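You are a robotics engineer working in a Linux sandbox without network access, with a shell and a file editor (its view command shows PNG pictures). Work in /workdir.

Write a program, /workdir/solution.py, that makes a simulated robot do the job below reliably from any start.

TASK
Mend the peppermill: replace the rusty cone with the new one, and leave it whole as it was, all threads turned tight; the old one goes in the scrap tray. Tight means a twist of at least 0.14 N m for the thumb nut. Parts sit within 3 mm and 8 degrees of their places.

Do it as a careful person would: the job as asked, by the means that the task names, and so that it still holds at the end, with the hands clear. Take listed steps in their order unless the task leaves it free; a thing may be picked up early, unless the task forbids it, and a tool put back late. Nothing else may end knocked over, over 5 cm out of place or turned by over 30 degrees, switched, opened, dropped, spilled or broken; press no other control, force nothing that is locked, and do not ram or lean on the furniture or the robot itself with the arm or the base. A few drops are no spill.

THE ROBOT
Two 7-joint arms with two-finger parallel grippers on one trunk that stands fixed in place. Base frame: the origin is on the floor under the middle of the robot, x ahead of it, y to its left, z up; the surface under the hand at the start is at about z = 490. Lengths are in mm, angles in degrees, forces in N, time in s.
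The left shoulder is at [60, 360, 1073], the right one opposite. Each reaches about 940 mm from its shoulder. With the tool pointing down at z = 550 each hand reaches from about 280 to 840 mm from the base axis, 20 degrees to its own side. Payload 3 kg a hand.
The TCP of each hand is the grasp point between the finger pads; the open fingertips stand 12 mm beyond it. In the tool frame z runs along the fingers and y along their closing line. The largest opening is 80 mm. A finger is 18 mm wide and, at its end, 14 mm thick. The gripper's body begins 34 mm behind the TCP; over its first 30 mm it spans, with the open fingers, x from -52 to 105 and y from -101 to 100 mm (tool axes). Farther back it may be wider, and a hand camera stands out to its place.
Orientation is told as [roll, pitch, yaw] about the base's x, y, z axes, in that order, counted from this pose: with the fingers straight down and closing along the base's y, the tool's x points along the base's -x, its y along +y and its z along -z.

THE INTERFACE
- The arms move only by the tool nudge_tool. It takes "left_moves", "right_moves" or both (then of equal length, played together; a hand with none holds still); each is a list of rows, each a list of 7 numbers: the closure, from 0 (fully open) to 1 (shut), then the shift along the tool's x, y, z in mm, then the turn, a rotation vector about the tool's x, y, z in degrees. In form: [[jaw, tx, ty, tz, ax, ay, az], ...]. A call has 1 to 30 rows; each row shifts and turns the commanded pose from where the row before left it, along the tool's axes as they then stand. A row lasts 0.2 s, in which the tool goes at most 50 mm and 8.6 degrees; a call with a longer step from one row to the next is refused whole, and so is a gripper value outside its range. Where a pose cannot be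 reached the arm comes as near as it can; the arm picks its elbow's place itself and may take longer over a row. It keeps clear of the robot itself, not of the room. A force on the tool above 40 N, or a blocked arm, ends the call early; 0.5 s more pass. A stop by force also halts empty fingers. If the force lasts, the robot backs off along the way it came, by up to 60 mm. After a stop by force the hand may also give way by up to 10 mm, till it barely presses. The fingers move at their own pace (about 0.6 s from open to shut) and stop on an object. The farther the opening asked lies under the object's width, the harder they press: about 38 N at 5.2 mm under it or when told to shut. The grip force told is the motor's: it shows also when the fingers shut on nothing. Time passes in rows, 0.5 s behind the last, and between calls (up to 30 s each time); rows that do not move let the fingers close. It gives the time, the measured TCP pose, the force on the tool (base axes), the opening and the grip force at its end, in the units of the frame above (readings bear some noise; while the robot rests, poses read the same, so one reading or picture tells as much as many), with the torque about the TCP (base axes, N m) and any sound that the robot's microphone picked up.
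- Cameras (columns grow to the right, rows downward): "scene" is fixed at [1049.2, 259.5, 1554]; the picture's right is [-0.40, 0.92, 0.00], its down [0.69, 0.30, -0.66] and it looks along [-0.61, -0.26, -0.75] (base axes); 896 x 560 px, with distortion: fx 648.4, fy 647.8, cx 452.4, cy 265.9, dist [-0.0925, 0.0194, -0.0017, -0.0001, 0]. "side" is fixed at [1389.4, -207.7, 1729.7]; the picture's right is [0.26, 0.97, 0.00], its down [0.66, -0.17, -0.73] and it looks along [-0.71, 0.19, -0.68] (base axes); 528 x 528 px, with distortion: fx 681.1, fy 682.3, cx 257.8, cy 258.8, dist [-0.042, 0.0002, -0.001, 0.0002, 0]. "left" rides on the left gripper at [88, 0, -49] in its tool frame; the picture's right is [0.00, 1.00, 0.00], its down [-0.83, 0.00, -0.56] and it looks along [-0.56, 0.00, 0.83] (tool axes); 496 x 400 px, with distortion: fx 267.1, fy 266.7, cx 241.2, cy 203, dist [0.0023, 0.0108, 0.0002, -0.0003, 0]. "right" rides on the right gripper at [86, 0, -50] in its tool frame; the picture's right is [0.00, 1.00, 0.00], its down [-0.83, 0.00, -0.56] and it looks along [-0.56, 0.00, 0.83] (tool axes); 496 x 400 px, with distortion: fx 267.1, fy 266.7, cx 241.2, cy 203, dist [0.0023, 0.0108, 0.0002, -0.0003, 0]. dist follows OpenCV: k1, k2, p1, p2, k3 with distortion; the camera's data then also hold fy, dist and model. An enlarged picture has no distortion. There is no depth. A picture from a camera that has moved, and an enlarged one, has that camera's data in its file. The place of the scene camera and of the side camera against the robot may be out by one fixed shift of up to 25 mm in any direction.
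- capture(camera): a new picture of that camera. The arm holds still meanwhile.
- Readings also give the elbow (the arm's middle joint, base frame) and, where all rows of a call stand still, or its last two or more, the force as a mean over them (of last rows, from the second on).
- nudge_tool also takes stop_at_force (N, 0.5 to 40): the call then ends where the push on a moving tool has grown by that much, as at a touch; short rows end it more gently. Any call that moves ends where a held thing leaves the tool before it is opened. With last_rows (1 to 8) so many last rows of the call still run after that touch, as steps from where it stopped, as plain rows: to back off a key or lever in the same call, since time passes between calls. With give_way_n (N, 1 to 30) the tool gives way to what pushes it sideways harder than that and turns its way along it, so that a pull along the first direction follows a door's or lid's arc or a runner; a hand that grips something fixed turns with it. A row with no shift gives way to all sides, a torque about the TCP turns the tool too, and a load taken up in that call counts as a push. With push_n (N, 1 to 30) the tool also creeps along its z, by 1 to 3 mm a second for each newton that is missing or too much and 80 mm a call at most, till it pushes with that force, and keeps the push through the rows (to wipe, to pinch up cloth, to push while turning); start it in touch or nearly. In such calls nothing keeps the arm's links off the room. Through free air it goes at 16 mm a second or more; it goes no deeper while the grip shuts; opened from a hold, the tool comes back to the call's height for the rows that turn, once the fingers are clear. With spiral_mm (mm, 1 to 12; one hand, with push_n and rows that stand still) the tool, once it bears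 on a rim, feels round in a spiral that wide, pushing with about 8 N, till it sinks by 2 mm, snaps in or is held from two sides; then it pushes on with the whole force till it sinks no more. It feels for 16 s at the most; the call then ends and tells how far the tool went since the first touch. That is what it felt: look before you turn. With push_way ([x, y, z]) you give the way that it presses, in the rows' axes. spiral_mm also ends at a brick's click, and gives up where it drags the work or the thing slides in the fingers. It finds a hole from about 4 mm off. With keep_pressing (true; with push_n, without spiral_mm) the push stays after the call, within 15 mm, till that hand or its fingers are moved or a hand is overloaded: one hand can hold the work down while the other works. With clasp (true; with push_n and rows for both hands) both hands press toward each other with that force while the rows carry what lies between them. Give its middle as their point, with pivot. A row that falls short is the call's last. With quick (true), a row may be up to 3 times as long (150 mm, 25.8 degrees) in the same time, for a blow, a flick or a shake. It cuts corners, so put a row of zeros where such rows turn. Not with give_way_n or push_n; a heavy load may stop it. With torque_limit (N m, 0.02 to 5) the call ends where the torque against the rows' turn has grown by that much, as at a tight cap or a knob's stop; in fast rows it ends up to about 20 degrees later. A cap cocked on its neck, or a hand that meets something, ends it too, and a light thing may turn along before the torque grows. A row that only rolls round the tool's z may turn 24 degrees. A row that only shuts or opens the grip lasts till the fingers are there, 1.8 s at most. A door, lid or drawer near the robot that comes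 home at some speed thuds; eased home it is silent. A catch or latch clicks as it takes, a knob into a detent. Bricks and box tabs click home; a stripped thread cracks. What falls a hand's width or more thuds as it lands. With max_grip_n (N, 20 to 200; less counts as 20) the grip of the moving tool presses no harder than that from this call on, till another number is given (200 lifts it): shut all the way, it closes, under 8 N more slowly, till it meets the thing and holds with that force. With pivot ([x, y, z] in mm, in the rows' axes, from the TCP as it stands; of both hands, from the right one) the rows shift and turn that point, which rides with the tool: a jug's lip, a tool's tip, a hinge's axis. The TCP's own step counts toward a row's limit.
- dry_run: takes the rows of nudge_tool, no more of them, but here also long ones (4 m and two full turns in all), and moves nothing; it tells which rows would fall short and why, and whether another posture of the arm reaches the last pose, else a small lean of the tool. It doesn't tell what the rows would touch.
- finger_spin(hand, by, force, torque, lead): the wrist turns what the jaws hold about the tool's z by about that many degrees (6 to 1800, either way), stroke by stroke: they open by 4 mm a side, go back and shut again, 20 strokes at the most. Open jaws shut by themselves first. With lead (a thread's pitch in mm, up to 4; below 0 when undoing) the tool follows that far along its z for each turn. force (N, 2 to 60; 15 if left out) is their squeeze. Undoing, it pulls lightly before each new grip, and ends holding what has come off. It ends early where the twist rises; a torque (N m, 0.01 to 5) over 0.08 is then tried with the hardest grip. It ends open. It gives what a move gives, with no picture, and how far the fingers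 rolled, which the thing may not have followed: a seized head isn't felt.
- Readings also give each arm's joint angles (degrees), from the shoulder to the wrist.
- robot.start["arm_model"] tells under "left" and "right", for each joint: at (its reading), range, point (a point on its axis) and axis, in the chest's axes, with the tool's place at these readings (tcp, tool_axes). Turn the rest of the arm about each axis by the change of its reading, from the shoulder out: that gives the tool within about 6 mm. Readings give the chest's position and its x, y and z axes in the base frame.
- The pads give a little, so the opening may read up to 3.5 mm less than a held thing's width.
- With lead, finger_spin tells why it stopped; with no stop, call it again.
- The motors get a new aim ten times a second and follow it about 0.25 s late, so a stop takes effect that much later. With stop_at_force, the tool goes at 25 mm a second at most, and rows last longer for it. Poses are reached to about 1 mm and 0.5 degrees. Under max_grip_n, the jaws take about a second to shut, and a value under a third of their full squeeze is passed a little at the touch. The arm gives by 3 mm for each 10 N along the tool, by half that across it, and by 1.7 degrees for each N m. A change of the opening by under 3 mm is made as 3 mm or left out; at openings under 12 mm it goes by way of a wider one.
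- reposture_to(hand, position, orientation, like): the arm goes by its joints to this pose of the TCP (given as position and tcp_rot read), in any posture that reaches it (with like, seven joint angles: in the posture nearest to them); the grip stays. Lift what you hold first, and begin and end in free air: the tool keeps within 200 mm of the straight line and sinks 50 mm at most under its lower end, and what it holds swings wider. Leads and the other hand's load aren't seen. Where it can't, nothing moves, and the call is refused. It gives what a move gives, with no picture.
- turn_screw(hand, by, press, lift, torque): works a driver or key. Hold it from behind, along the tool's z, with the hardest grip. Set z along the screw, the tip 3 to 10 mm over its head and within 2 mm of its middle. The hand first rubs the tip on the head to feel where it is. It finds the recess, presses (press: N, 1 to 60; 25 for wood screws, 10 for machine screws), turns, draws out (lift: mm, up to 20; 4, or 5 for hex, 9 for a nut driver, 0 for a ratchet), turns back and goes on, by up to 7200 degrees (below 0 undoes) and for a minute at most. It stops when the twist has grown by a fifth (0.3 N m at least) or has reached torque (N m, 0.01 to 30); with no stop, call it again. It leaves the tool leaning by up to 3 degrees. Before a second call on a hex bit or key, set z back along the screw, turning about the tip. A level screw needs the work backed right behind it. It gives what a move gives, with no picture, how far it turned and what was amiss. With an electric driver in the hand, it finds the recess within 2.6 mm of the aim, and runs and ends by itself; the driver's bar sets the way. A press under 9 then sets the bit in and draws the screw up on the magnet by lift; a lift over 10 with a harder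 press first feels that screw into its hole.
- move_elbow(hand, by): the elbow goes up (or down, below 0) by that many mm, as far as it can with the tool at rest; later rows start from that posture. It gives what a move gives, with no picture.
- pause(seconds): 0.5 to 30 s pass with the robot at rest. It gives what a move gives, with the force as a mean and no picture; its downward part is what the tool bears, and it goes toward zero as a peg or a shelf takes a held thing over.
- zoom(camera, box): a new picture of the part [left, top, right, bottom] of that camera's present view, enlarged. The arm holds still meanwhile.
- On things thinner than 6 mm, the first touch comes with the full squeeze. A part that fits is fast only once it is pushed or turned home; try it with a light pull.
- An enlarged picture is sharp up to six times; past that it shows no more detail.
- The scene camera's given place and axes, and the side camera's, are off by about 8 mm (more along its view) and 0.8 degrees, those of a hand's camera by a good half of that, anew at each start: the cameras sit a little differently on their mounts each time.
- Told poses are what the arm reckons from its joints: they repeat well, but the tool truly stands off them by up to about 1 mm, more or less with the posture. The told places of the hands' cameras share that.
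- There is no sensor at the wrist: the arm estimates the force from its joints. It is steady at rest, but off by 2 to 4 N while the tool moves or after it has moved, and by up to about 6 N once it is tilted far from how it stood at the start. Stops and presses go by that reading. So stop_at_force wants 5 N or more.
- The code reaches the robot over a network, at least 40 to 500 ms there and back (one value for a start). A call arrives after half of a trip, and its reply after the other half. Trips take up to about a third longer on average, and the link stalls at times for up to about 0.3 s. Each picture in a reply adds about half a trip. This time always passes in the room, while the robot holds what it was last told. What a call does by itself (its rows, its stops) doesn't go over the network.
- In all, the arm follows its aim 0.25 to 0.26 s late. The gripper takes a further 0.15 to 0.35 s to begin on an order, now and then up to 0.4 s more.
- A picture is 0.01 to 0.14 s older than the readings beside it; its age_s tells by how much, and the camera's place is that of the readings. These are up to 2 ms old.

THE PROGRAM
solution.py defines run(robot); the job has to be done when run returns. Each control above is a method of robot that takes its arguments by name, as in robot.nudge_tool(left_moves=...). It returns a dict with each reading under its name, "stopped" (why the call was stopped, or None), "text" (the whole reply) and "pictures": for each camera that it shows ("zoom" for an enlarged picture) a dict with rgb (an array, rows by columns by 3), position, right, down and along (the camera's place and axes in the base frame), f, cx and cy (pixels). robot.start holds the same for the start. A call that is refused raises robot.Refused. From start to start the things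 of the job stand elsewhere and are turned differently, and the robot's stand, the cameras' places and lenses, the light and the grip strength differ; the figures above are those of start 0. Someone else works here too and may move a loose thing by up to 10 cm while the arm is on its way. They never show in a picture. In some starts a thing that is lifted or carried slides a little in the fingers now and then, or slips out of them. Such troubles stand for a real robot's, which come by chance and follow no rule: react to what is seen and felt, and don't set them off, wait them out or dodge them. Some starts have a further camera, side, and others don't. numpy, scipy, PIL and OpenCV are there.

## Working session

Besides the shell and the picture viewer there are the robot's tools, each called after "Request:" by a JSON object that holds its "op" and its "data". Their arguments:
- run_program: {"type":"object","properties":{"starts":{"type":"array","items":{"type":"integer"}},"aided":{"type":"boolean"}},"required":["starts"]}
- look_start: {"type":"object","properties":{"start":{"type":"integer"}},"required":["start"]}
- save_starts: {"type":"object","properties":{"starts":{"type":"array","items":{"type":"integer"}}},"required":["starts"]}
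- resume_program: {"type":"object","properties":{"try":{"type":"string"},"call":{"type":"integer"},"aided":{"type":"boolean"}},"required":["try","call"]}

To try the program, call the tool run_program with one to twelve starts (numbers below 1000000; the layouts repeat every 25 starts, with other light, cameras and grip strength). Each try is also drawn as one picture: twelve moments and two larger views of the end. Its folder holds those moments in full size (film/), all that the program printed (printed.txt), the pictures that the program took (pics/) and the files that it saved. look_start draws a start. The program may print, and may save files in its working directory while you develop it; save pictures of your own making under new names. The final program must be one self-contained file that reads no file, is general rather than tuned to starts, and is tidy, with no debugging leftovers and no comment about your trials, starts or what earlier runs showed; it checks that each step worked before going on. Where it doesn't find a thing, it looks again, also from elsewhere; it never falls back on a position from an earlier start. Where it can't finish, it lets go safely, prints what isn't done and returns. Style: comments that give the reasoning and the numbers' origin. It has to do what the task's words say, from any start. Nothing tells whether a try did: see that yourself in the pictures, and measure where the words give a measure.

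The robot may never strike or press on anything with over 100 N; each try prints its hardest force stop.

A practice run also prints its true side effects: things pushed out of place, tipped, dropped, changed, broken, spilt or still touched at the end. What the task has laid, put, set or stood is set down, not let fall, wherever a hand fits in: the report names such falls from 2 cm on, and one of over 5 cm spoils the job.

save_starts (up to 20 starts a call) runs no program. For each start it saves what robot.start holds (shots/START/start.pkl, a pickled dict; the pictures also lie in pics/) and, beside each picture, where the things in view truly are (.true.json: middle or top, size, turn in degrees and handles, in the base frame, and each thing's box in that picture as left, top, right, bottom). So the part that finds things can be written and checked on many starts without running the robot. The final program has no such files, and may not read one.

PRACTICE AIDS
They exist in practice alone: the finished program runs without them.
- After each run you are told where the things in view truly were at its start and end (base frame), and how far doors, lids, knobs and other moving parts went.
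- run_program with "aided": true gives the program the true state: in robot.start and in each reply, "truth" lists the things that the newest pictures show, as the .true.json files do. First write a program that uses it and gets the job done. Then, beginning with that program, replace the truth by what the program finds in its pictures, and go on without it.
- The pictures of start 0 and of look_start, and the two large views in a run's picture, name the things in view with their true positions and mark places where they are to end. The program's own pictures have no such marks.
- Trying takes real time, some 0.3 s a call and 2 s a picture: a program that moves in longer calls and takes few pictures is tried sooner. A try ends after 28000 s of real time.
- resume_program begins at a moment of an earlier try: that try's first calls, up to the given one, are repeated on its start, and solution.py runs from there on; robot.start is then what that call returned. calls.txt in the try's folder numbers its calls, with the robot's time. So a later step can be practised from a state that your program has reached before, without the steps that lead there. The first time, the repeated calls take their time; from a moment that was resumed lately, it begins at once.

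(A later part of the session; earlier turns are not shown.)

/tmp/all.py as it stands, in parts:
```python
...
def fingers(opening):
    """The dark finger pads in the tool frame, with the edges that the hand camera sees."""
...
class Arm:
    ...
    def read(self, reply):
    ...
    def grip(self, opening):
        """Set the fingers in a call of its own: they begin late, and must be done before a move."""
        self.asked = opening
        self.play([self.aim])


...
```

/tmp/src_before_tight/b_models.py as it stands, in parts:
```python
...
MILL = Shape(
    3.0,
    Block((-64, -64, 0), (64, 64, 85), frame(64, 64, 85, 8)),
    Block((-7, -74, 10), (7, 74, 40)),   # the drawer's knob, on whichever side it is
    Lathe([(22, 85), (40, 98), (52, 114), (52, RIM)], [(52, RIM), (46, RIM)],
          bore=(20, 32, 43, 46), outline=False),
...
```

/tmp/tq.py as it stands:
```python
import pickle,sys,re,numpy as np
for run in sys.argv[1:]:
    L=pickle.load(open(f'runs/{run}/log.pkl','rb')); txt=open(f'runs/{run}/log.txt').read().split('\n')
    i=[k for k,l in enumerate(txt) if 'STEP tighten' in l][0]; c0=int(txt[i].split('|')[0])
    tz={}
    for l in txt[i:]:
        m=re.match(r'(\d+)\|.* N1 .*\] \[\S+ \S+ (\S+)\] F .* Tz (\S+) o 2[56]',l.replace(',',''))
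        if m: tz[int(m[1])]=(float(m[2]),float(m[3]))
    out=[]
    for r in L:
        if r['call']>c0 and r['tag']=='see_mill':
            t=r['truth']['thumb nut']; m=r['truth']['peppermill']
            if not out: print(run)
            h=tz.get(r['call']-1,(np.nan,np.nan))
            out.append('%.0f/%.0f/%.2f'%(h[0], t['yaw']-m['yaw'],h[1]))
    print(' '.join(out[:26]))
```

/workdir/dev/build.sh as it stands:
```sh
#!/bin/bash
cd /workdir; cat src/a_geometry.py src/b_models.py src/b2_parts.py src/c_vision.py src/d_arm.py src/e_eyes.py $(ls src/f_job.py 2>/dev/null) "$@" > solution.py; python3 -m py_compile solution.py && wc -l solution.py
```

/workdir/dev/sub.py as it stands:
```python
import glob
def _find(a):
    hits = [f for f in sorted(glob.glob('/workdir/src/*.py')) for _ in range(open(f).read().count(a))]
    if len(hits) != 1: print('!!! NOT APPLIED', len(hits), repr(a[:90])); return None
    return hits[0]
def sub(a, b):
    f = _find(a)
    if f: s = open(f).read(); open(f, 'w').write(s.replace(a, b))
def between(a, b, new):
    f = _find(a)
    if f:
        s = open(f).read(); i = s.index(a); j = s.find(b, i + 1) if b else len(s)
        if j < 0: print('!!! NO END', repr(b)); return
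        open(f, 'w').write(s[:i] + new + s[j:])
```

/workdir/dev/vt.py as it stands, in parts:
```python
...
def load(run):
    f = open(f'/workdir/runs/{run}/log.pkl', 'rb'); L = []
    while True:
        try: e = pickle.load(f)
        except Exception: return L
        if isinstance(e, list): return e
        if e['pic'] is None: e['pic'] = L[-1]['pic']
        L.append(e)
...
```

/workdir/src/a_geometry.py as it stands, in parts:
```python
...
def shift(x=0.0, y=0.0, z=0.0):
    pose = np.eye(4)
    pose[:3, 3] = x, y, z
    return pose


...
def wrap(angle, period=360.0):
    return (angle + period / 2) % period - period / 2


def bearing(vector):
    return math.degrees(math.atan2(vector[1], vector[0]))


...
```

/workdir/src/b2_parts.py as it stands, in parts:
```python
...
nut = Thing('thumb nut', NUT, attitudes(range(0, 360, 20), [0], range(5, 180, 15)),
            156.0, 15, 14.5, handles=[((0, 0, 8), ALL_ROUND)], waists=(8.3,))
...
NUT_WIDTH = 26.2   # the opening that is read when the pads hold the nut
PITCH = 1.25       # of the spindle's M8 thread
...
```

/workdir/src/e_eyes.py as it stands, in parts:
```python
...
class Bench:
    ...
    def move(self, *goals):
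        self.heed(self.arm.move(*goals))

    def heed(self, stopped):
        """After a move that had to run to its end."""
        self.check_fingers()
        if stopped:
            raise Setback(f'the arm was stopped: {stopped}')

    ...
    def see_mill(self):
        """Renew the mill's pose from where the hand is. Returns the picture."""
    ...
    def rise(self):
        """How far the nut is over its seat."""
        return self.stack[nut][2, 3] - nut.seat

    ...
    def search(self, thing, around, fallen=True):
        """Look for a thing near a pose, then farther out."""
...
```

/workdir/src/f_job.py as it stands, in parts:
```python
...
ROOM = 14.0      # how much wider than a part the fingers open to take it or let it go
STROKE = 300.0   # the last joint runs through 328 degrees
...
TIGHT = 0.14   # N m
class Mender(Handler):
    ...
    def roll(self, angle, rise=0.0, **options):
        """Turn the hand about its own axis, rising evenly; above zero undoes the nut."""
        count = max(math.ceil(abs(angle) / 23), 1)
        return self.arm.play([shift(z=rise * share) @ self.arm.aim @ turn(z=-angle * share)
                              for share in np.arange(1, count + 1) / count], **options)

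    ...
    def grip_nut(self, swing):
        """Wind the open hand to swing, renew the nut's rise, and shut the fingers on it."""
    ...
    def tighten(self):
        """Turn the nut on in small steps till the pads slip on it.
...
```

Request:
{"op": "run_program", "data": {"starts": [1022,1023,1024,1025,1026,1027,1028,1029,1030,1031,1032,1033]}}

```text
start 1022: the program ran to its end; ended at 693 s after 342 calls; force stops 0; side effects: none; picture: runs/051_start1022/film.png
truly, at the start (base frame, mm): peppermill middle [770.0, 148.0, 866.0], turned -83.0 degrees; new cone middle [770.0, 343.0, 806.0], turned -66.0 degrees; mill bridge middle [775.0, 149.0, 908.0], turned -83.0 degrees; setting wheel middle [775.0, 149.0, 921.0], turned -83.0 degrees; mill crank middle [779.0, 108.0, 946.0], turned -83.0 degrees; thumb nut middle [775.0, 149.0, 951.0], turned -83.0 degrees; rusty cone middle [775.0, 149.0, 894.0], turned -83.0 degrees; scrap tray top [725.0, -28.0, 788.0], turned -90.0 degrees; scrap tray middle [725.0, -28.0, 795.0], turned -90.0 degrees
truly, at the end (base frame, mm): peppermill middle [770.0, 148.0, 866.0], turned -84.0 degrees; new cone middle [775.0, 149.0, 894.0], turned -66.0 degrees; mill bridge middle [775.0, 150.0, 908.0], turned -84.0 degrees; setting wheel middle [775.0, 149.0, 921.0], turned -83.0 degrees; mill crank middle [778.0, 109.0, 945.0], turned -85.0 degrees; thumb nut middle [774.0, 149.0, 951.0], turned 63.0 degrees; rusty cone middle [725.0, -28.0, 810.0], turned -83.0 degrees; scrap tray top [725.0, -28.0, 788.0], turned -90.0 degrees
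truly, parts that move: white mailer front wall turns from 90 (shut) to 0 (open) degrees: 0 at the start, 0 to 0 on the way, 0 at the end
The thumb nut bore a twist of 0.18 N m.
The mill is mended.

start 1023: the program ran to its end; ended at 716 s after 390 calls; force stops 0; side effects: none; picture: runs/051_start1023/film.png
truly, at the start (base frame, mm): peppermill middle [792.0, 77.0, 866.0], turned -132.0 degrees; new cone middle [771.0, 257.0, 806.0], turned 117.0 degrees; mill bridge middle [796.0, 74.0, 908.0], turned -132.0 degrees; setting wheel middle [796.0, 74.0, 921.0], turned -132.0 degrees; mill crank middle [769.0, 44.0, 946.0], turned -132.0 degrees; thumb nut middle [796.0, 74.0, 951.0], turned -132.0 degrees; rusty cone middle [796.0, 74.0, 894.0], turned -132.0 degrees; scrap tray top [728.0, -101.0, 788.0], turned -92.0 degrees; scrap tray middle [728.0, -101.0, 795.0], turned -92.0 degrees; green work board middle [808.0, 55.0, 777.0], turned -92.0 degrees
truly, at the end (base frame, mm): peppermill middle [792.0, 78.0, 866.0], turned -132.0 degrees; new cone middle [795.0, 75.0, 894.0], turned 119.0 degrees; mill bridge middle [795.0, 74.0, 908.0], turned -133.0 degrees; setting wheel middle [795.0, 74.0, 921.0], turned -124.0 degrees; mill crank middle [767.0, 45.0, 945.0], turned -134.0 degrees; thumb nut middle [795.0, 75.0, 951.0], turned 160.0 degrees; rusty cone middle [703.0, -99.0, 810.0], turned -131.0 degrees; scrap tray top [728.0, -101.0, 788.0], turned -92.0 degrees; green work board middle [808.0, 55.0, 777.0], turned -92.0 degrees
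Trying again: the setting wheel slipped out of the fingers.
Trying again: the new cone slipped out of the fingers.
The thumb nut bore a twist of 0.29 N m.
The thumb nut bore a twist of 0.34 N m.
The mill is mended.

start 1024: the program ran to its end; ended at 611 s after 330 calls; force stops 0; side effects: none; picture: runs/051_start1024/film.png
truly, at the start (base frame, mm): peppermill middle [683.0, 17.0, 866.0], turned -101.0 degrees; new cone middle [760.0, 144.0, 806.0], turned -74.0 degrees; mill bridge middle [688.0, 17.0, 908.0], turned -101.0 degrees; setting wheel middle [688.0, 17.0, 921.0], turned -101.0 degrees; mill crank middle [680.0, -23.0, 946.0], turned -101.0 degrees; thumb nut middle [688.0, 17.0, 951.0], turned -101.0 degrees; rusty cone middle [688.0, 17.0, 894.0], turned -101.0 degrees; scrap tray top [677.0, -154.0, 788.0], turned -75.0 degrees; scrap tray middle [677.0, -154.0, 795.0], turned -75.0 degrees
truly, at the end (base frame, mm): peppermill middle [682.0, 18.0, 866.0], turned -101.0 degrees; new cone middle [687.0, 17.0, 894.0], turned -74.0 degrees; mill bridge middle [687.0, 17.0, 908.0], turned -101.0 degrees; setting wheel middle [687.0, 17.0, 921.0], turned -105.0 degrees; mill crank middle [677.0, -22.0, 945.0], turned -104.0 degrees; thumb nut middle [686.0, 17.0, 951.0], turned -116.0 degrees; rusty cone middle [653.0, -161.0, 810.0], turned -101.0 degrees; scrap tray top [677.0, -154.0, 788.0], turned -75.0 degrees
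Trying again: the bridge slipped out of the fingers.
The thumb nut bore a twist of 0.25 N m.
The mill is mended.

start 1025: the program ran to its end; ended at 650 s after 315 calls; force stops 0; side effects: none; picture: runs/051_start1025/film.png
truly, at the start (base frame, mm): peppermill middle [717.0, 47.0, 866.0], turned -69.0 degrees; new cone middle [739.0, 169.0, 806.0], turned -175.0 degrees; mill bridge middle [722.0, 48.0, 908.0], turned -69.0 degrees; setting wheel middle [722.0, 48.0, 921.0], turned -69.0 degrees; mill crank middle [736.0, 11.0, 946.0], turned -69.0 degrees; thumb nut middle [722.0, 48.0, 951.0], turned -69.0 degrees; rusty cone middle [722.0, 48.0, 894.0], turned -69.0 degrees; scrap tray top [683.0, -125.0, 788.0], turned -89.0 degrees; scrap tray middle [683.0, -125.0, 795.0], turned -89.0 degrees
truly, at the end (base frame, mm): peppermill middle [718.0, 47.0, 866.0], turned -69.0 degrees; new cone middle [722.0, 49.0, 894.0], turned -176.0 degrees; mill bridge middle [722.0, 49.0, 908.0], turned -69.0 degrees; setting wheel middle [722.0, 48.0, 921.0], turned -70.0 degrees; mill crank middle [734.0, 10.0, 945.0], turned -72.0 degrees; thumb nut middle [722.0, 48.0, 951.0], turned -61.0 degrees; rusty cone middle [683.0, -125.0, 810.0], turned -70.0 degrees; scrap tray top [683.0, -125.0, 788.0], turned -89.0 degrees
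The thumb nut bore a twist of 0.24 N m.
The mill is mended.

start 1026: the program ran to its end; ended at 600 s after 360 calls; force stops 0; side effects: none; picture: runs/051_start1026/film.png
truly, at the start (base frame, mm): peppermill middle [759.0, 104.0, 866.0], turned -114.0 degrees; new cone middle [765.0, 272.0, 806.0], turned -56.0 degrees; mill bridge middle [763.0, 102.0, 908.0], turned -114.0 degrees; setting wheel middle [763.0, 102.0, 921.0], turned -114.0 degrees; mill crank middle [747.0, 65.0, 946.0], turned -114.0 degrees; thumb nut middle [763.0, 102.0, 951.0], turned -114.0 degrees; rusty cone middle [763.0, 102.0, 894.0], turned -114.0 degrees; scrap tray top [729.0, -72.0, 788.0], turned -90.0 degrees; green work board middle [803.0, 87.0, 777.0], turned -90.0 degrees
truly, at the end (base frame, mm): peppermill middle [759.0, 104.0, 866.0], turned -116.0 degrees; new cone middle [764.0, 102.0, 894.0], turned -57.0 degrees; mill bridge middle [764.0, 102.0, 908.0], turned -115.0 degrees; setting wheel middle [764.0, 102.0, 921.0], turned -118.0 degrees; mill crank middle [745.0, 66.0, 945.0], turned -117.0 degrees; thumb nut middle [763.0, 102.0, 951.0], turned -116.0 degrees; rusty cone middle [729.0, -72.0, 810.0], turned -114.0 degrees; scrap tray top [729.0, -72.0, 788.0], turned -90.0 degrees; green work board middle [803.0, 87.0, 777.0], turned -90.0 degrees
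The thumb nut bore a twist of 0.23 N m.
The thumb nut bore a twist of 0.26 N m.
The mill is mended.

start 1027: the program ran to its end; ended at 602 s after 313 calls; force stops 0; side effects: none; picture: runs/051_start1027/film.png
truly, at the start (base frame, mm): peppermill middle [767.0, 52.0, 866.0], turned -72.0 degrees; new cone middle [708.0, 185.0, 806.0], turned -11.0 degrees; mill bridge middle [771.0, 54.0, 908.0], turned -72.0 degrees; setting wheel middle [771.0, 54.0, 921.0], turned -72.0 degrees; mill crank middle [784.0, 15.0, 946.0], turned -72.0 degrees; thumb nut middle [771.0, 54.0, 951.0], turned -72.0 degrees; rusty cone middle [771.0, 54.0, 894.0], turned -72.0 degrees; scrap tray top [700.0, -100.0, 788.0], turned -83.0 degrees
truly, at the end (base frame, mm): peppermill middle [766.0, 53.0, 866.0], turned -72.0 degrees; new cone middle [770.0, 54.0, 894.0], turned -11.0 degrees; mill bridge middle [770.0, 55.0, 908.0], turned -72.0 degrees; setting wheel middle [770.0, 54.0, 921.0], turned -74.0 degrees; mill crank middle [781.0, 15.0, 945.0], turned -75.0 degrees; thumb nut middle [770.0, 54.0, 951.0], turned 63.0 degrees; rusty cone middle [700.0, -100.0, 810.0], turned -72.0 degrees; scrap tray top [700.0, -100.0, 788.0], turned -83.0 degrees
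The thumb nut bore a twist of 0.30 N m.
The mill is mended.

start 1028: the program ran to its end; ended at 834 s after 401 calls; force stops 0; side effects: none; picture: runs/051_start1028/film.png
truly, at the start (base frame, mm): peppermill middle [763.0, 182.0, 866.0], turned -95.0 degrees; new cone middle [743.0, 315.0, 806.0], turned 7.0 degrees; mill bridge middle [767.0, 181.0, 908.0], turned -95.0 degrees; setting wheel middle [767.0, 181.0, 921.0], turned -95.0 degrees; mill crank middle [763.0, 141.0, 946.0], turned -95.0 degrees; thumb nut middle [767.0, 181.0, 951.0], turned -95.0 degrees; rusty cone middle [767.0, 181.0, 894.0], turned -95.0 degrees; scrap tray top [685.0, -24.0, 788.0], turned -89.0 degrees; scrap tray middle [685.0, -24.0, 795.0], turned -89.0 degrees
truly, at the end (base frame, mm): peppermill middle [764.0, 183.0, 866.0], turned -104.0 degrees; new cone middle [768.0, 182.0, 894.0], turned -1.0 degrees; mill bridge middle [769.0, 183.0, 908.0], turned -104.0 degrees; setting wheel middle [768.0, 181.0, 921.0], turned -105.0 degrees; mill crank middle [757.0, 143.0, 945.0], turned -106.0 degrees; thumb nut middle [768.0, 182.0, 951.0], turned -39.0 degrees; rusty cone middle [685.0, -25.0, 810.0], turned -95.0 degrees; scrap tray top [685.0, -24.0, 788.0], turned -89.0 degrees
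Trying again: the thumb nut slipped out of the fingers.
Trying again: the fingers met something at the thumb nut.
The thumb nut bore a twist of 0.28 N m.
The thumb nut bore a twist of 0.33 N m.
The mill is mended.

start 1029: the program ran to its end; ended at 764 s after 382 calls; force stops 0; side effects: none; picture: runs/051_start1029/film.png
truly, at the start (base frame, mm): peppermill middle [792.0, 163.0, 866.0], turned -89.0 degrees; new cone middle [829.0, 389.0, 782.0], turned -2.0 degrees; mill bridge middle [796.0, 164.0, 908.0], turned -89.0 degrees; setting wheel middle [796.0, 164.0, 921.0], turned -89.0 degrees; mill crank middle [797.0, 123.0, 945.0], turned -89.0 degrees; thumb nut middle [796.0, 164.0, 951.0], turned -89.0 degrees; rusty cone middle [796.0, 164.0, 894.0], turned -89.0 degrees; scrap tray top [775.0, -28.0, 788.0], turned -90.0 degrees; scrap tray middle [775.0, -28.0, 795.0], turned -90.0 degrees
truly, at the end (base frame, mm): peppermill middle [792.0, 164.0, 866.0], turned -90.0 degrees; new cone middle [796.0, 164.0, 894.0], turned -47.0 degrees; mill bridge middle [796.0, 163.0, 908.0], turned -90.0 degrees; setting wheel middle [796.0, 164.0, 921.0], turned -91.0 degrees; mill crank middle [795.0, 124.0, 946.0], turned -91.0 degrees; thumb nut middle [796.0, 164.0, 951.0], turned -88.0 degrees; rusty cone middle [751.0, -28.0, 810.0], turned -88.0 degrees; scrap tray top [775.0, -28.0, 788.0], turned -90.0 degrees
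The thumb nut bore a twist of 0.24 N m.
The thumb nut bore a twist of 0.24 N m.
The mill is mended.

start 1030: the program ran to its end; ended at 612 s after 337 calls; force stops 0; side effects: none; picture: runs/051_start1030/film.png
truly, at the start (base frame, mm): peppermill middle [805.0, 150.0, 866.0], turned -110.0 degrees; new cone middle [724.0, 280.0, 806.0], turned -92.0 degrees; mill bridge middle [810.0, 149.0, 908.0], turned -110.0 degrees; setting wheel middle [810.0, 149.0, 921.0], turned -110.0 degrees; mill crank middle [796.0, 111.0, 946.0], turned -110.0 degrees; thumb nut middle [810.0, 149.0, 951.0], turned -110.0 degrees; rusty cone middle [810.0, 149.0, 894.0], turned -110.0 degrees; scrap tray top [677.0, -27.0, 788.0], turned -92.0 degrees; scrap tray middle [677.0, -27.0, 795.0], turned -92.0 degrees
truly, at the end (base frame, mm): peppermill middle [806.0, 152.0, 866.0], turned -111.0 degrees; new cone middle [810.0, 151.0, 894.0], turned -94.0 degrees; mill bridge middle [810.0, 151.0, 908.0], turned -111.0 degrees; setting wheel middle [810.0, 150.0, 921.0], turned -113.0 degrees; mill crank middle [794.0, 114.0, 945.0], turned -114.0 degrees; thumb nut middle [810.0, 150.0, 951.0], turned -128.0 degrees; rusty cone middle [677.0, -26.0, 810.0], turned -110.0 degrees; scrap tray top [677.0, -27.0, 788.0], turned -92.0 degrees
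The thumb nut bore a twist of 0.18 N m.
The mill is mended.

start 1031: the program ran to its end; ended at 645 s after 340 calls; force stops 0; side effects: none; picture: runs/051_start1031/film.png
truly, at the start (base frame, mm): peppermill middle [762.0, 12.0, 866.0], turned -74.0 degrees; new cone middle [799.0, 134.0, 806.0], turned -72.0 degrees; mill bridge middle [766.0, 14.0, 908.0], turned -74.0 degrees; setting wheel middle [766.0, 14.0, 921.0], turned -73.0 degrees; mill crank middle [778.0, -25.0, 945.0], turned -73.0 degrees; thumb nut middle [766.0, 14.0, 951.0], turned -74.0 degrees; rusty cone middle [766.0, 14.0, 894.0], turned -74.0 degrees; scrap tray top [742.0, -129.0, 788.0], turned -84.0 degrees
truly, at the end (base frame, mm): peppermill middle [762.0, 13.0, 866.0], turned -74.0 degrees; new cone middle [766.0, 15.0, 894.0], turned -73.0 degrees; mill bridge middle [766.0, 15.0, 908.0], turned -74.0 degrees; setting wheel middle [766.0, 15.0, 921.0], turned -77.0 degrees; mill crank middle [775.0, -25.0, 945.0], turned -78.0 degrees; thumb nut middle [766.0, 15.0, 951.0], turned -58.0 degrees; rusty cone middle [715.0, -130.0, 810.0], turned -73.0 degrees; scrap tray top [742.0, -129.0, 788.0], turned -84.0 degrees
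Trying again: the bridge slipped out of the fingers.
The thumb nut bore a twist of 0.31 N m.
The mill is mended.

start 1032: the program ran to its end; ended at 669 s after 338 calls; force stops 0; side effects: none; picture: runs/051_start1032/film.png
truly, at the start (base frame, mm): peppermill middle [725.0, 120.0, 866.0], turned -63.0 degrees; new cone middle [708.0, 251.0, 806.0], turned -167.0 degrees; mill bridge middle [729.0, 122.0, 908.0], turned -63.0 degrees; setting wheel middle [729.0, 122.0, 921.0], turned -63.0 degrees; mill crank middle [747.0, 86.0, 946.0], turned -63.0 degrees; thumb nut middle [729.0, 122.0, 951.0], turned -63.0 degrees; rusty cone middle [729.0, 122.0, 894.0], turned -63.0 degrees; scrap tray top [639.0, -57.0, 788.0], turned -88.0 degrees; scrap tray middle [639.0, -57.0, 795.0], turned -88.0 degrees
truly, at the end (base frame, mm): peppermill middle [724.0, 119.0, 866.0], turned -62.0 degrees; new cone middle [728.0, 121.0, 894.0], turned -168.0 degrees; mill bridge middle [728.0, 122.0, 908.0], turned -63.0 degrees; setting wheel middle [729.0, 121.0, 921.0], turned -63.0 degrees; mill crank middle [745.0, 85.0, 945.0], turned -65.0 degrees; thumb nut middle [728.0, 121.0, 951.0], turned -112.0 degrees; rusty cone middle [638.0, -58.0, 810.0], turned -62.0 degrees; scrap tray top [639.0, -57.0, 788.0], turned -88.0 degrees
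Trying again: the thumb nut slipped out of the fingers.
The thumb nut bore a twist of 0.20 N m.
The mill is mended.

start 1033: the program ran to its end; ended at 730 s after 398 calls; force stops 0; side effects: none; picture: runs/051_start1033/film.png
truly, at the start (base frame, mm): peppermill middle [768.0, 14.0, 866.0], turned -118.0 degrees; new cone middle [789.0, 163.0, 806.0], turned -138.0 degrees; mill bridge middle [771.0, 12.0, 908.0], turned -118.0 degrees; setting wheel middle [771.0, 12.0, 921.0], turned -118.0 degrees; mill crank middle [752.0, -24.0, 946.0], turned -118.0 degrees; thumb nut middle [771.0, 11.0, 951.0], turned -118.0 degrees; rusty cone middle [772.0, 12.0, 894.0], turned -118.0 degrees; scrap tray top [731.0, -153.0, 788.0], turned -87.0 degrees
truly, at the end (base frame, mm): peppermill middle [769.0, 15.0, 866.0], turned -119.0 degrees; new cone middle [773.0, 13.0, 894.0], turned -140.0 degrees; mill bridge middle [773.0, 13.0, 908.0], turned -119.0 degrees; setting wheel middle [773.0, 12.0, 921.0], turned -128.0 degrees; mill crank middle [752.0, -22.0, 945.0], turned -122.0 degrees; thumb nut middle [772.0, 12.0, 951.0], turned 163.0 degrees; rusty cone middle [704.0, -153.0, 810.0], turned -125.0 degrees; scrap tray top [731.0, -153.0, 788.0], turned -87.0 degrees
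Trying again: the thumb nut slipped out of the fingers.
Trying again: the thumb nut slipped out of the fingers.
The thumb nut bore a twist of 0.21 N m.
The thumb nut bore a twist of 0.25 N m.
The mill is mended.
```

```bash
cd /workdir && cp solution.py dev/fallback_051.py && cat dev/p3.py | head -60 && dev/build.sh dev/debug.py dev/p3.py dev/p5.py
```

```text
_finit = Failure.__init__
def _fi(s, *a): _finit(s, *a); say('FAILURE', *a)
Failure.__init__ = _fi
for _n in ('set_on_table', 'turn_over', 'pick_up', 'drag', 'find_lost', 'search'):
    def _w(f, n=_n):
        def g(s, *a, **k):
            say('DO', n, *[getattr(x, 'name', '') for x in a[:1]]); return f(s, *a, **k)
        g.__name__ = n
        return g
    _c = Handler if _n in Handler.__dict__ else Bench
    setattr(_c, _n, _w(getattr(_c, _n)))
def _truth(part): return STATE['truth'].get(part.name) or STATE['truth'].get('mill ' + part.name) or {}
def _vs(part, pose):
    t = _truth(part)
    return 'truth %s tilt %s off %s' % (t.get('centre'), t.get('tilt'), (apply(pose, part.shape.middle) - t['centre']).round(1)) if t else 'no truth'
_close = Handler.close_on
def _cl(s, part, pose, grasp):
    say('GRASP', part.name, _p(pose), 'tool', s.arm.coordinates(grasp), 'askew %.0f' % tilt(inv(grasp) @ pose @ DOWN), _vs(part, pose)); return _close(s, part, pose, grasp)
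Handler.close_on = _cl
_sweep = sweep
def sweep(view, thing, point, half):
    r = _sweep(view, thing, point, half); record('sweep', view, thing.shape, r[0], 0.0, point=point, half=half, thing=thing.name); return r
_lying = Bench.see_lying
def _ly(s, thing, point):
    t = _time.time(); score, pose = _lying(s, thing, point)
    say('LYING', thing.name, 'at', point.round(0), 'score %.2f' % score, _p(pose), 'gap %.1f' % s.gaps(apply(pose, thing.shape.points)).min(), _vs(thing, pose), '%.0fs' % (_time.time() - t)); return score, pose
Bench.see_lying = _ly
_clues = Bench.clues
def _clu(s, thing, middle, fallen):
    look = s.look
    def spy(*a, **k):
        v = look(*a, **k); record('wide', v, thing.shape, shift(*middle), 0.0, thing=thing.name); return v
    s.look = spy
    try: return _clues(s, thing, middle, fallen)
    finally: del s.look
Bench.clues = _clu
_footing = Handler.footing
def _fo(s, part):
    r = _footing(s, part); say('FOOTING', None if r is None else round(tilt(r))); return r
Handler.footing = _fo
for _n in ('proper_grasp', 'makeshift_grasp', 'free_place'):
    def _w(f, n=_n):
        def g(s, *a):
            t = _time.time(); r = f(s, *a)
            if _time.time() - t > 3 or r is None: say('PLAN', n, 'none' if r is None else 'ok', '%.1f' % (_time.time() - t))
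            return r
        return g
    setattr(Handler, _n, _w(getattr(Handler, _n)))
_unw = Arm.reset
def _uw(s):
    a = s.swivel(); _unw(s); say('UNWRING', round(a), round(s.swivel()), _p(s.pose), s.opening)
Arm.reset = _uw
_cross = Bench.cross
def _cr(s, goal):
    _cross(s, goal); say('SWIVEL %.0f lean %.0f slack %.0f' % (s.arm.swivel(), tilt(goal @ DOWN), s.arm.slack(goal)), s.arm.side)
Bench.cross = _cr
run = wrapped(run)
2220 solution.py
```

Request:
{"op": "run_program", "data": {"starts": [1022,1027,1030,1032], "aided": true}}

```text
start 1022: the program ran to its end; ended at 620 s after 312 calls; force stops 0; side effects: none; picture: runs/052_start1022/film.png
truly, at the start (base frame, mm): peppermill middle [770.0, 148.0, 866.0], turned -83.0 degrees; new cone middle [770.0, 343.0, 806.0], turned -66.0 degrees; mill bridge middle [775.0, 149.0, 908.0], turned -83.0 degrees; setting wheel middle [775.0, 149.0, 921.0], turned -83.0 degrees; mill crank middle [779.0, 108.0, 946.0], turned -83.0 degrees; thumb nut middle [775.0, 149.0, 951.0], turned -83.0 degrees; rusty cone middle [775.0, 149.0, 894.0], turned -83.0 degrees; scrap tray top [725.0, -28.0, 788.0], turned -90.0 degrees; scrap tray middle [725.0, -28.0, 795.0], turned -90.0 degrees
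truly, at the end (base frame, mm): peppermill middle [770.0, 149.0, 866.0], turned -84.0 degrees; new cone middle [775.0, 149.0, 894.0], turned -67.0 degrees; mill bridge middle [775.0, 150.0, 908.0], turned -84.0 degrees; setting wheel middle [775.0, 149.0, 921.0], turned -83.0 degrees; mill crank middle [777.0, 109.0, 945.0], turned -86.0 degrees; thumb nut middle [774.0, 149.0, 951.0], turned -115.0 degrees; rusty cone middle [726.0, -29.0, 810.0], turned -84.0 degrees; scrap tray top [725.0, -28.0, 788.0], turned -90.0 degrees
truly, parts that move: white mailer back wall turns from 90 (shut) to 0 (open) degrees: -0 at the start, -0 to -0 on the way, -0 at the end
The thumb nut bore a twist of 0.30 N m.
The mill is mended.

start 1027: the program ran to its end; ended at 606 s after 315 calls; force stops 0; side effects: none; picture: runs/052_start1027/film.png
truly, at the start (base frame, mm): peppermill middle [767.0, 52.0, 866.0], turned -72.0 degrees; new cone middle [708.0, 185.0, 806.0], turned -11.0 degrees; mill bridge middle [771.0, 54.0, 908.0], turned -72.0 degrees; setting wheel middle [771.0, 54.0, 921.0], turned -72.0 degrees; mill crank middle [784.0, 15.0, 946.0], turned -72.0 degrees; thumb nut middle [771.0, 54.0, 951.0], turned -72.0 degrees; rusty cone middle [771.0, 54.0, 894.0], turned -72.0 degrees; scrap tray top [700.0, -100.0, 788.0], turned -83.0 degrees
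truly, at the end (base frame, mm): peppermill middle [767.0, 52.0, 866.0], turned -72.0 degrees; new cone middle [772.0, 54.0, 894.0], turned -12.0 degrees; mill bridge middle [771.0, 54.0, 908.0], turned -72.0 degrees; setting wheel middle [771.0, 54.0, 921.0], turned -73.0 degrees; mill crank middle [783.0, 15.0, 945.0], turned -74.0 degrees; thumb nut middle [771.0, 54.0, 951.0], turned 61.0 degrees; rusty cone middle [701.0, -100.0, 810.0], turned -72.0 degrees; scrap tray top [700.0, -100.0, 788.0], turned -83.0 degrees
The thumb nut bore a twist of 0.28 N m.
The mill is mended.

start 1030: the program ran to its end; ended at 640 s after 364 calls; force stops 0; side effects: none; picture: runs/052_start1030/film.png
truly, at the start (base frame, mm): peppermill middle [805.0, 150.0, 866.0], turned -110.0 degrees; new cone middle [724.0, 280.0, 806.0], turned -92.0 degrees; mill bridge middle [810.0, 149.0, 908.0], turned -110.0 degrees; setting wheel middle [810.0, 149.0, 921.0], turned -110.0 degrees; mill crank middle [796.0, 111.0, 946.0], turned -110.0 degrees; thumb nut middle [810.0, 149.0, 951.0], turned -110.0 degrees; rusty cone middle [810.0, 149.0, 894.0], turned -110.0 degrees; scrap tray top [677.0, -27.0, 788.0], turned -92.0 degrees; scrap tray middle [677.0, -27.0, 795.0], turned -92.0 degrees
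truly, at the end (base frame, mm): peppermill middle [806.0, 152.0, 866.0], turned -111.0 degrees; new cone middle [810.0, 150.0, 894.0], turned -93.0 degrees; mill bridge middle [810.0, 150.0, 908.0], turned -111.0 degrees; setting wheel middle [810.0, 150.0, 921.0], turned -112.0 degrees; mill crank middle [795.0, 113.0, 945.0], turned -112.0 degrees; thumb nut middle [810.0, 150.0, 951.0], turned -128.0 degrees; rusty cone middle [677.0, -27.0, 810.0], turned -110.0 degrees; scrap tray top [678.0, -27.0, 788.0], turned -92.0 degrees
The thumb nut bore a twist of 0.28 N m.
The thumb nut bore a twist of 0.27 N m.
The mill is mended.

start 1032: the program ran to its end; ended at 730 s after 366 calls; force stops 0; side effects: none; picture: runs/052_start1032/film.png
truly, at the start (base frame, mm): peppermill middle [725.0, 120.0, 866.0], turned -63.0 degrees; new cone middle [708.0, 251.0, 806.0], turned -167.0 degrees; mill bridge middle [729.0, 122.0, 908.0], turned -63.0 degrees; setting wheel middle [729.0, 122.0, 921.0], turned -63.0 degrees; mill crank middle [747.0, 86.0, 946.0], turned -63.0 degrees; thumb nut middle [729.0, 122.0, 951.0], turned -63.0 degrees; rusty cone middle [729.0, 122.0, 894.0], turned -63.0 degrees; scrap tray top [639.0, -57.0, 788.0], turned -88.0 degrees; scrap tray middle [639.0, -57.0, 795.0], turned -88.0 degrees
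truly, at the end (base frame, mm): peppermill middle [724.0, 120.0, 866.0], turned -63.0 degrees; new cone middle [728.0, 122.0, 894.0], turned -168.0 degrees; mill bridge middle [728.0, 123.0, 908.0], turned -63.0 degrees; setting wheel middle [728.0, 122.0, 921.0], turned -64.0 degrees; mill crank middle [745.0, 86.0, 945.0], turned -65.0 degrees; thumb nut middle [728.0, 122.0, 951.0], turned -72.0 degrees; rusty cone middle [638.0, -57.0, 810.0], turned -62.0 degrees; scrap tray top [639.0, -57.0, 788.0], turned -88.0 degrees
Trying again: the thumb nut slipped out of the fingers.
Trying again: the bridge slipped out of the fingers.
The thumb nut bore a twist of 0.22 N m.
The mill is mended.
```

```bash
cd /workdir && cp dev/fallback_051.py solution.py; python3 dev/tq.py '052*'; for r in 052_start1022 052_start1027; do echo == $r; grep -E "GRASP thumb|HOLD thumb|STEP (park|fasten|tighten|screw)" runs/$r/log.txt | cut -c1-200; done; python3 - <<'E'
import pickle,glob
for d in sorted(glob.glob('/workdir/runs/052*/log.pkl')):
    f=open(d,'rb'); out=[]
    while True:
        try: r=pickle.load(f)
        except EOFError: break
        if r['shape']=='NUT' and r['tag']=='see_on_spindle':
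            t=r['truth'].get('thumb nut',{})
            out.append((r['call'],t.get('centre',[0,0,0])[2],t.get('turn',t.get('yaw'))))
    print(d.split('/')[3],out)
print(t)
E
```

```text
== 052_start1022
rise 0.0 1.2 2.4 3.3 4.3 5.3 6.4 | 6.4 5.4 4.3 3.3 2.4 1.2 0.4 T 0.4  idle 0.06
   -13 -21 -11 17 14 13 51 27 25 16
== 052_start1027
rise 0.2 1.2 2.3 3.2 4.4 5.4 6.5 | 6.4 5.4 4.4 3.3 2.3 1.3 0.6 T 0.6  idle -0.02
   8 -8 1 3 10 -2 13 21 21 22 33 35
== 052_start1030
rise 0.1 1.2 2.3 3.1 4.3 5.2 6.4 | 6.3 5.2 4.2 3.1 2.1 0.9 0.6 T 0.6 C T 0.1  idle 0.11
   7 8 4 1 8 2 0 4 3 2 1 1 3 11 33 30 29 19
   7 29 23 22 28 34
== 052_start1032
rise -0.1 1.2 2.3 3.4 4.3 5.5 6.4 | 6.3 5.3 4.3 3.2 2.2 1.2 0.4 T 0.4  idle 0.00
   -1 8 20 23 12 28 24 9 29
== 052_start1022
32|78 STEP park thumb nut
89|195 HOLD thumb nut [-0.59  0.02  0.57 51.82  0.1   0.3 ] -> [-0.33  0.67  0.06 51.81 -0.56  0.3 ]
94|208 STEP park crank
108|239 STEP park setting wheel
121|266 STEP park bridge
218|456 STEP fasten
218|456 STEP screw_down
220|462 GRASP thumb nut [598.65 180.48 770.06 y-53.3 t0.1] tool [598.63 180.46 784.56  51.68   0.08  -0.08] askew 0 truth [599.0, 180.0, 781.0] tilt 0 off [-0.4  0.5  0.2]
228|474 HOLD thumb nut [ -0.19   0.01   0.04 104.92  -0.11   0.12] -> [ -0.11   0.78   0.08 104.93  -0.49   0.24]
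282|585 STEP tighten
== 052_start1027
32|74 STEP park thumb nut
89|186 HOLD thumb nut [-0.75  0.01 -0.15 33.33 -0.1   0.1 ] -> [-0.26  0.12 -0.23 33.32 -0.56  0.06]
95|204 STEP park crank
109|235 STEP park setting wheel
122|261 STEP park bridge
219|444 STEP fasten
219|444 STEP screw_down
221|450 GRASP thumb nut [563.23 69.35 770.56 y138.4 t0.1] tool [563.22  69.33 785.06  63.36   0.06  -0.01] askew 0 truth [564.0, 70.0, 781.0] tilt 0 off [-0.8 -0.7  0.7]
229|462 HOLD thumb nut [ -0.75  -0.01  -0.56 -75.06   0.04  -0.12] -> [ -0.89   0.15  -0.45 -75.06  -0.37  -0.1 ]
283|572 STEP tighten
052_start1022 [(39, 951.0, -83.0), (46, 953.0, -144.0), (53, 954.0, 156.0), (60, 955.0, 96.0), (67, 956.0, 36.0), (74, 957.0, -24.0), (83, 958.0, -85.0), (237, 958.0, -140.0), (244, 957.0, -80.0), (251, 956.0, -20.0), (258, 955.0, 40.0), (265, 953.0, 101.0), (272, 952.0, 160.0), (279, 952.0, -76.0), (286, 952.0, -76.0)]
052_start1027 [(39, 951.0, -72.0), (46, 953.0, -132.0), (53, 954.0, 168.0), (60, 955.0, 108.0), (67, 956.0, 48.0), (74, 957.0, -12.0), (83, 958.0, -72.0), (238, 958.0, 37.0), (245, 957.0, 97.0), (252, 956.0, 156.0), (259, 955.0, -144.0), (266, 953.0, -84.0), (273, 952.0, -24.0), (280, 952.0, 137.0), (287, 952.0, 137.0)]
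052_start1030 [(43, 951.0, -110.0), (50, 953.0, -170.0), (57, 954.0, 130.0), (64, 955.0, 70.0), (71, 956.0, 10.0), (78, 957.0, -50.0), (87, 958.0, -110.0), (244, 958.0, -151.0), (251, 957.0, -91.0), (258, 956.0, -31.0), (265, 955.0, 29.0), (272, 953.0, 89.0), (279, 952.0, 148.0), (286, 952.0, 19.0), (293, 952.0, 19.0), (344, 951.0, -127.0)]
052_start1032 [(39, 951.0, -63.0), (46, 953.0, -124.0), (53, 954.0, 176.0), (60, 955.0, 116.0), (67, 956.0, 56.0), (74, 957.0, -4.0), (83, 958.0, -64.0), (291, 958.0, -97.0), (298, 957.0, -37.0), (305, 956.0, 23.0), (312, 955.0, 82.0), (319, 953.0, 142.0), (326, 952.0, -158.0), (333, 952.0, -45.0), (340, 952.0, -45.0)]
{'name': 'thumb nut', 'centre': [728.0, 122.0, 952.0], 'size': [27.0, 27.0, 22.0], 'yaw': -45.0, 'tilt': 0, 'foot_top_z': [941.0, 963.0]}
```

```bash
cd /workdir && python3 dev/tq.py '03[678]*' | grep -v '^==' | sed -e 's/^rise.*| /rise /' | cut -c1-170
```

```text
rise 6.8 5.8 4.7 3.7 2.7 1.6 0.6 T 0.6  idle -0.07
   17 5 -7 2 -17 -9 12 -11 7 20 29 28 37 16
rise 6.4 5.4 4.2 3.3 2.2 T 1.8 0.7 C T 0.0  idle -0.17
   -3 8 -13 -1 -27 -10 -10 -8 1 -3 7 0 -3 -19 -11 -3 -12 4 -8 3 -8 0 -7 -12 -6 -22 -8 2 -1 -1 6 -2 10 6 23 2 19 16 32 -8 0 7 17 10 2 22 10 11 28 24
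   4 34 26 31 39
rise 6.5 5.4 4.4 3.2 2.3 1.3 0.6 T 0.6  idle -0.01
   -7 -9 -3 -28 6 11 -2 15 12 21 44 30
rise 6.4 5.5 5.3 4.4 3.3 2.3 1.3 T 0.5 C T 0.4  idle 0.01
   -16 20 22 42 56
   36 26 18 22 30 18 34
rise 6.4 5.4 4.4 3.6 2.6 1.5 0.5 T 0.5 C T 0.3  idle 0.09
   6 -7 3 17 21 -6 13 19 35 39
   25 51 25 20 20 33
rise 6.4 5.5 4.4 3.3 2.2 1.2 0.5 T 0.4 C T 0.2  idle 0.03
   -27 -24 -5 -20 -12 10 17 10 37 21 9 30 39
   9 31 20 15 30 37
rise 6.4 5.3 4.3 3.3 2.9 1.9 0.8 T 0.8 C T 0.3  idle 0.06
   -1 -12 -4 -20 11 -16 7 -5 -1 0 0 8 -19 0 21 37 7 27 25 34
   1 27 10 18 32 18 40
rise 6.4 5.5 4.3 3.2 2.2 1.2 0.6 T 0.6 C T 0.3  idle -0.01
   -1 6 0 14 -2 6 3 -9 -10 10 7 19 34 29 18 28
   6 32 27 34 15 0 32
rise 6.4 5.5 4.4 3.2 2.1 1.2 0.6 T 0.5  idle 0.06
   7 16 16 17 28 29 9 23
rise 6.2 5.1 4.2 3.1 2.1 1.0 0.4 T 0.4  idle -0.13
   -9 -15 -8 -3 -7 -4 15 26 21 17 28 22 27
rise 6.2 5.2 4.2 3.3 2.2 1.2 0.5 T 0.5 C T 0.3  idle -0.00
   -3 3 7 19 3 -3 6 18 13 20 36 19 25
   -4 14 18 22 18 35 29
rise 6.3 5.3 4.2 3.2 2.2 1.1 0.5 T 0.4  idle 0.00
   -4 -3 -2 -6 -2 28 19 18 23 23 6 29
rise 6.5 5.4 4.3 3.4 2.3 1.2 0.6 T 0.6 C T 0.3  idle -0.04
   3 2 -2 -23 -7 5 -3 -3 9 19 21 22 0 20 42
   1 13 30 30 29 26 30
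rise 6.6 5.4 4.4 3.3 2.3 1.2 0.7 T 0.8 C T 0.3  idle -0.00
   -4 6 -1 -13 -16 -7 -4 2 -6 7 12 11 20 30 33 20
   4 23 18 12 11 27 25 26
rise 6.3 5.5 4.5 3.2 2.4 1.3 T 0.4  idle 0.09
   4 7 5 34 28 19 14 23
rise 6.3 5.2 4.2 4.1 2.9 1.9 T 1.7 0.7 C T 0.1  idle -0.13
   -5 -10 3 -3 -20 -5 -12 -16 -3 14 13 -18 0 -3 0 9 -8 -9 3 -1 -16 -10 -14 -7 4 11 8 12 17 11 -17 -2 10 0 19 2 -5 11 -7 6 -1 12 5 7 10 36 13 32 24
   13 23 34 7 27 21 31
rise 6.4 5.5 4.4 3.2 2.3 1.3 0.5 T 0.4  idle -0.00
   -7 27 36 30 20 21
rise 6.4 5.4 4.4 3.3 2.4 1.3 0.5 T 0.5  idle -0.08
   -8 2 33 17 39 31 15
rise 6.7 5.6 4.6 3.3 2.5 1.3 0.9 T 0.5 C T 0.2  idle 0.03
   6 15 6 12 14 13 9 4 -2 18 36 21 37
   13 49 10 18 30 42
rise 6.5 5.9 4.8 3.9 2.8 1.8 0.8 0.5 T 0.5 C T 0.3  idle 0.03
   -4 -11 19 12 17 18 14 21 45
   0 41 10 22 36 20
rise 6.5 5.4 4.4 3.4 2.3 1.3 0.4 T 0.3 C T 0.2  idle 0.13
   -14 30 34 32 39
   10 31 50 27 46
rise 6.5 5.5 4.5 3.4 2.4 1.3 0.8 T 0.7 C T 0.4  idle -0.05
   -1 13 -4 0 -2 2 -4 -1 22 35 34 34 20
   0 26 30 37 12 23 45
rise 6.4 5.4 4.3 3.3 2.2 T 1.4 0.3 C T 0.2  idle 0.14
   -3 12 -2 -4 6 8 5 20 4 8 14 15 14 7 2 5 12 6 4 0 7 7 1 8 -3 17 16 7 5 19 20 2 25 34 33 18 11 28
   -6 0 8 12 9 20 22 23 26 11
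rise 6.4 5.4 4.4 3.3 2.3 1.2 0.5 T 0.6 C T 0.2  idle 0.24
   10 6 -6 7 -3 9 28 43 28 16 32
   7 21 34 28 34 30
rise 6.6 5.5 4.5 3.5 2.4 1.4 0.6 T 0.6 C T 0.4  idle -0.02
   -2 -9 -4 14 14 25 16 7 4 27 13 10 24 27
   8 27 34 11 20 29 17
rise 6.6 5.6 4.5 3.5 2.5 1.4 0.7 T 0.6  idle 0.04
   -8 -10 9 -16 12 23 36 16 41 34
rise 6.5 5.5 4.4 3.4 2.4 1.3 0.7 T 0.7  idle 0.08
   -3 5 2 2 4 -4 1 15 32 24 24 20 40
rise 6.6 5.5 4.4 3.4 2.3 1.2 0.6 T 0.6 C T 0.2  idle 0.01
   14 24 15 7 11 0 1 3 22 20 6 24 30 21 23
   -6 31 32 18 18 28 28
```

```bash
cd /workdir && python3 - <<'E'
import glob,re
for f in sorted(glob.glob('runs/03[678]*/log.txt')+glob.glob('runs/04[345]*/log.txt')+glob.glob('runs/052*/log.txt')):
    cur=None; out=[]; first=None; g=None
    for l in open(f):
        if 'STEP tighten' in l: cur=[]; out.append(cur)
        elif 'STEP' in l: cur=None
        m=re.search(r'see_mill MILL \S+ \[(\S+) (\S+) (\S+) y(\S+)',l)
        if m and 'take_stock' not in l:
            if cur is not None: cur.append(float(m[4]))
        t=re.search(r' N1 .*Tz (\S+) o (\S+) (\S+)',l)
        if t and cur is not None and float(t[2])<30: g=t[3]
    if out and out[0]:
        y0=out[0][0]
        if max(abs(y-y0) for c in out for y in c)>1.5: print(f.split('/')[1],g,' | '.join(' '.join('%.1f'%(y-y0) for y in c) for c in out))
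E
```

```text
036_start108 29.9 0.0 2.2 0.6 0.9 0.8 0.8 0.3 0.4
043_start124 40.5 0.0 -0.7 -0.7 -0.7 -0.6 -0.9 -0.8 -0.7 -1.3 | -1.6 -0.8 -1.7 -1.7 -1.7 -1.8
043_start129 37.7 0.0 0.6 0.7 1.1 1.5 0.7 0.5 0.4 0.7 0.8 0.8 | 0.6 1.6 1.0 0.5 0.5 0.6 0.8 0.7
044_start157 30.5 0.0 0.1 0.0 0.0 0.0 0.1 0.4 0.7 -0.4 0.0 -0.9 -2.0 -2.9 -2.9 -2.3 | -2.9 -2.8 -3.1 -3.0 -2.9 -3.0 -2.9 -2.9 -3.0
```

```bash
cd /workdir && cat > /tmp/ed.py <<'E'
exec(open('/workdir/dev/sub.py').read())
between('    def tighten(self):', '        self.arm.grip(NUT_WIDTH + ROOM)\n        self.move(shift(z=40)', '''    def tighten(self):
        """Turn the nut on in small steps till the pads slip on it.

        They do so at 0.2 to 0.35 N m, which is tight and overdoes nothing. One reading is good to
        0.08 N m, hence the mean of eight, taken against the readings with open fingers. Even that
        counts only once the hand has turned as far as the nut's rise in the picture calls for.
        """
        self.grip_nut(STROKE / 2)
        needed = min(self.rise() / PITCH * 360, STROKE) - 20
        # Pressed down by 2 mm, about 7 N, the mill holds more twist before it turns along.
        self.move(shift(z=-2) @ self.arm.aim)
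        torques, yaw = [0.0] * 7, bearing(self.mill[:3, 0])
        turned, tight = 0, False
        while turned < STROKE and not tight:
            step = 5 if torques[-1] > TIGHT / 2 else 10
            # The hand sinks faster than the thread, since slipping pads also slide down the nut.
            self.heed(self.roll(-step, -step / 100))
            turned += step
            torques.append(self.arm.torque[2] - np.mean(self.idle_torques))
            if torques[-1] > TIGHT / 2:
                self.see_mill()
            # The mill turns along only from 0.3 N m on, so that tells as much. Pictures give its
            # yaw to 2 degrees.
            dragged = wrap(yaw - bearing(self.mill[:3, 0])) > 4
            tight = dragged or (turned >= needed and np.mean(torques[-8:]) > 1.15 * TIGHT)
''')
E
python3 /tmp/ed.py; dev/build.sh dev/debug.py dev/p3.py dev/p5.py
```

```text
2225 solution.py
```

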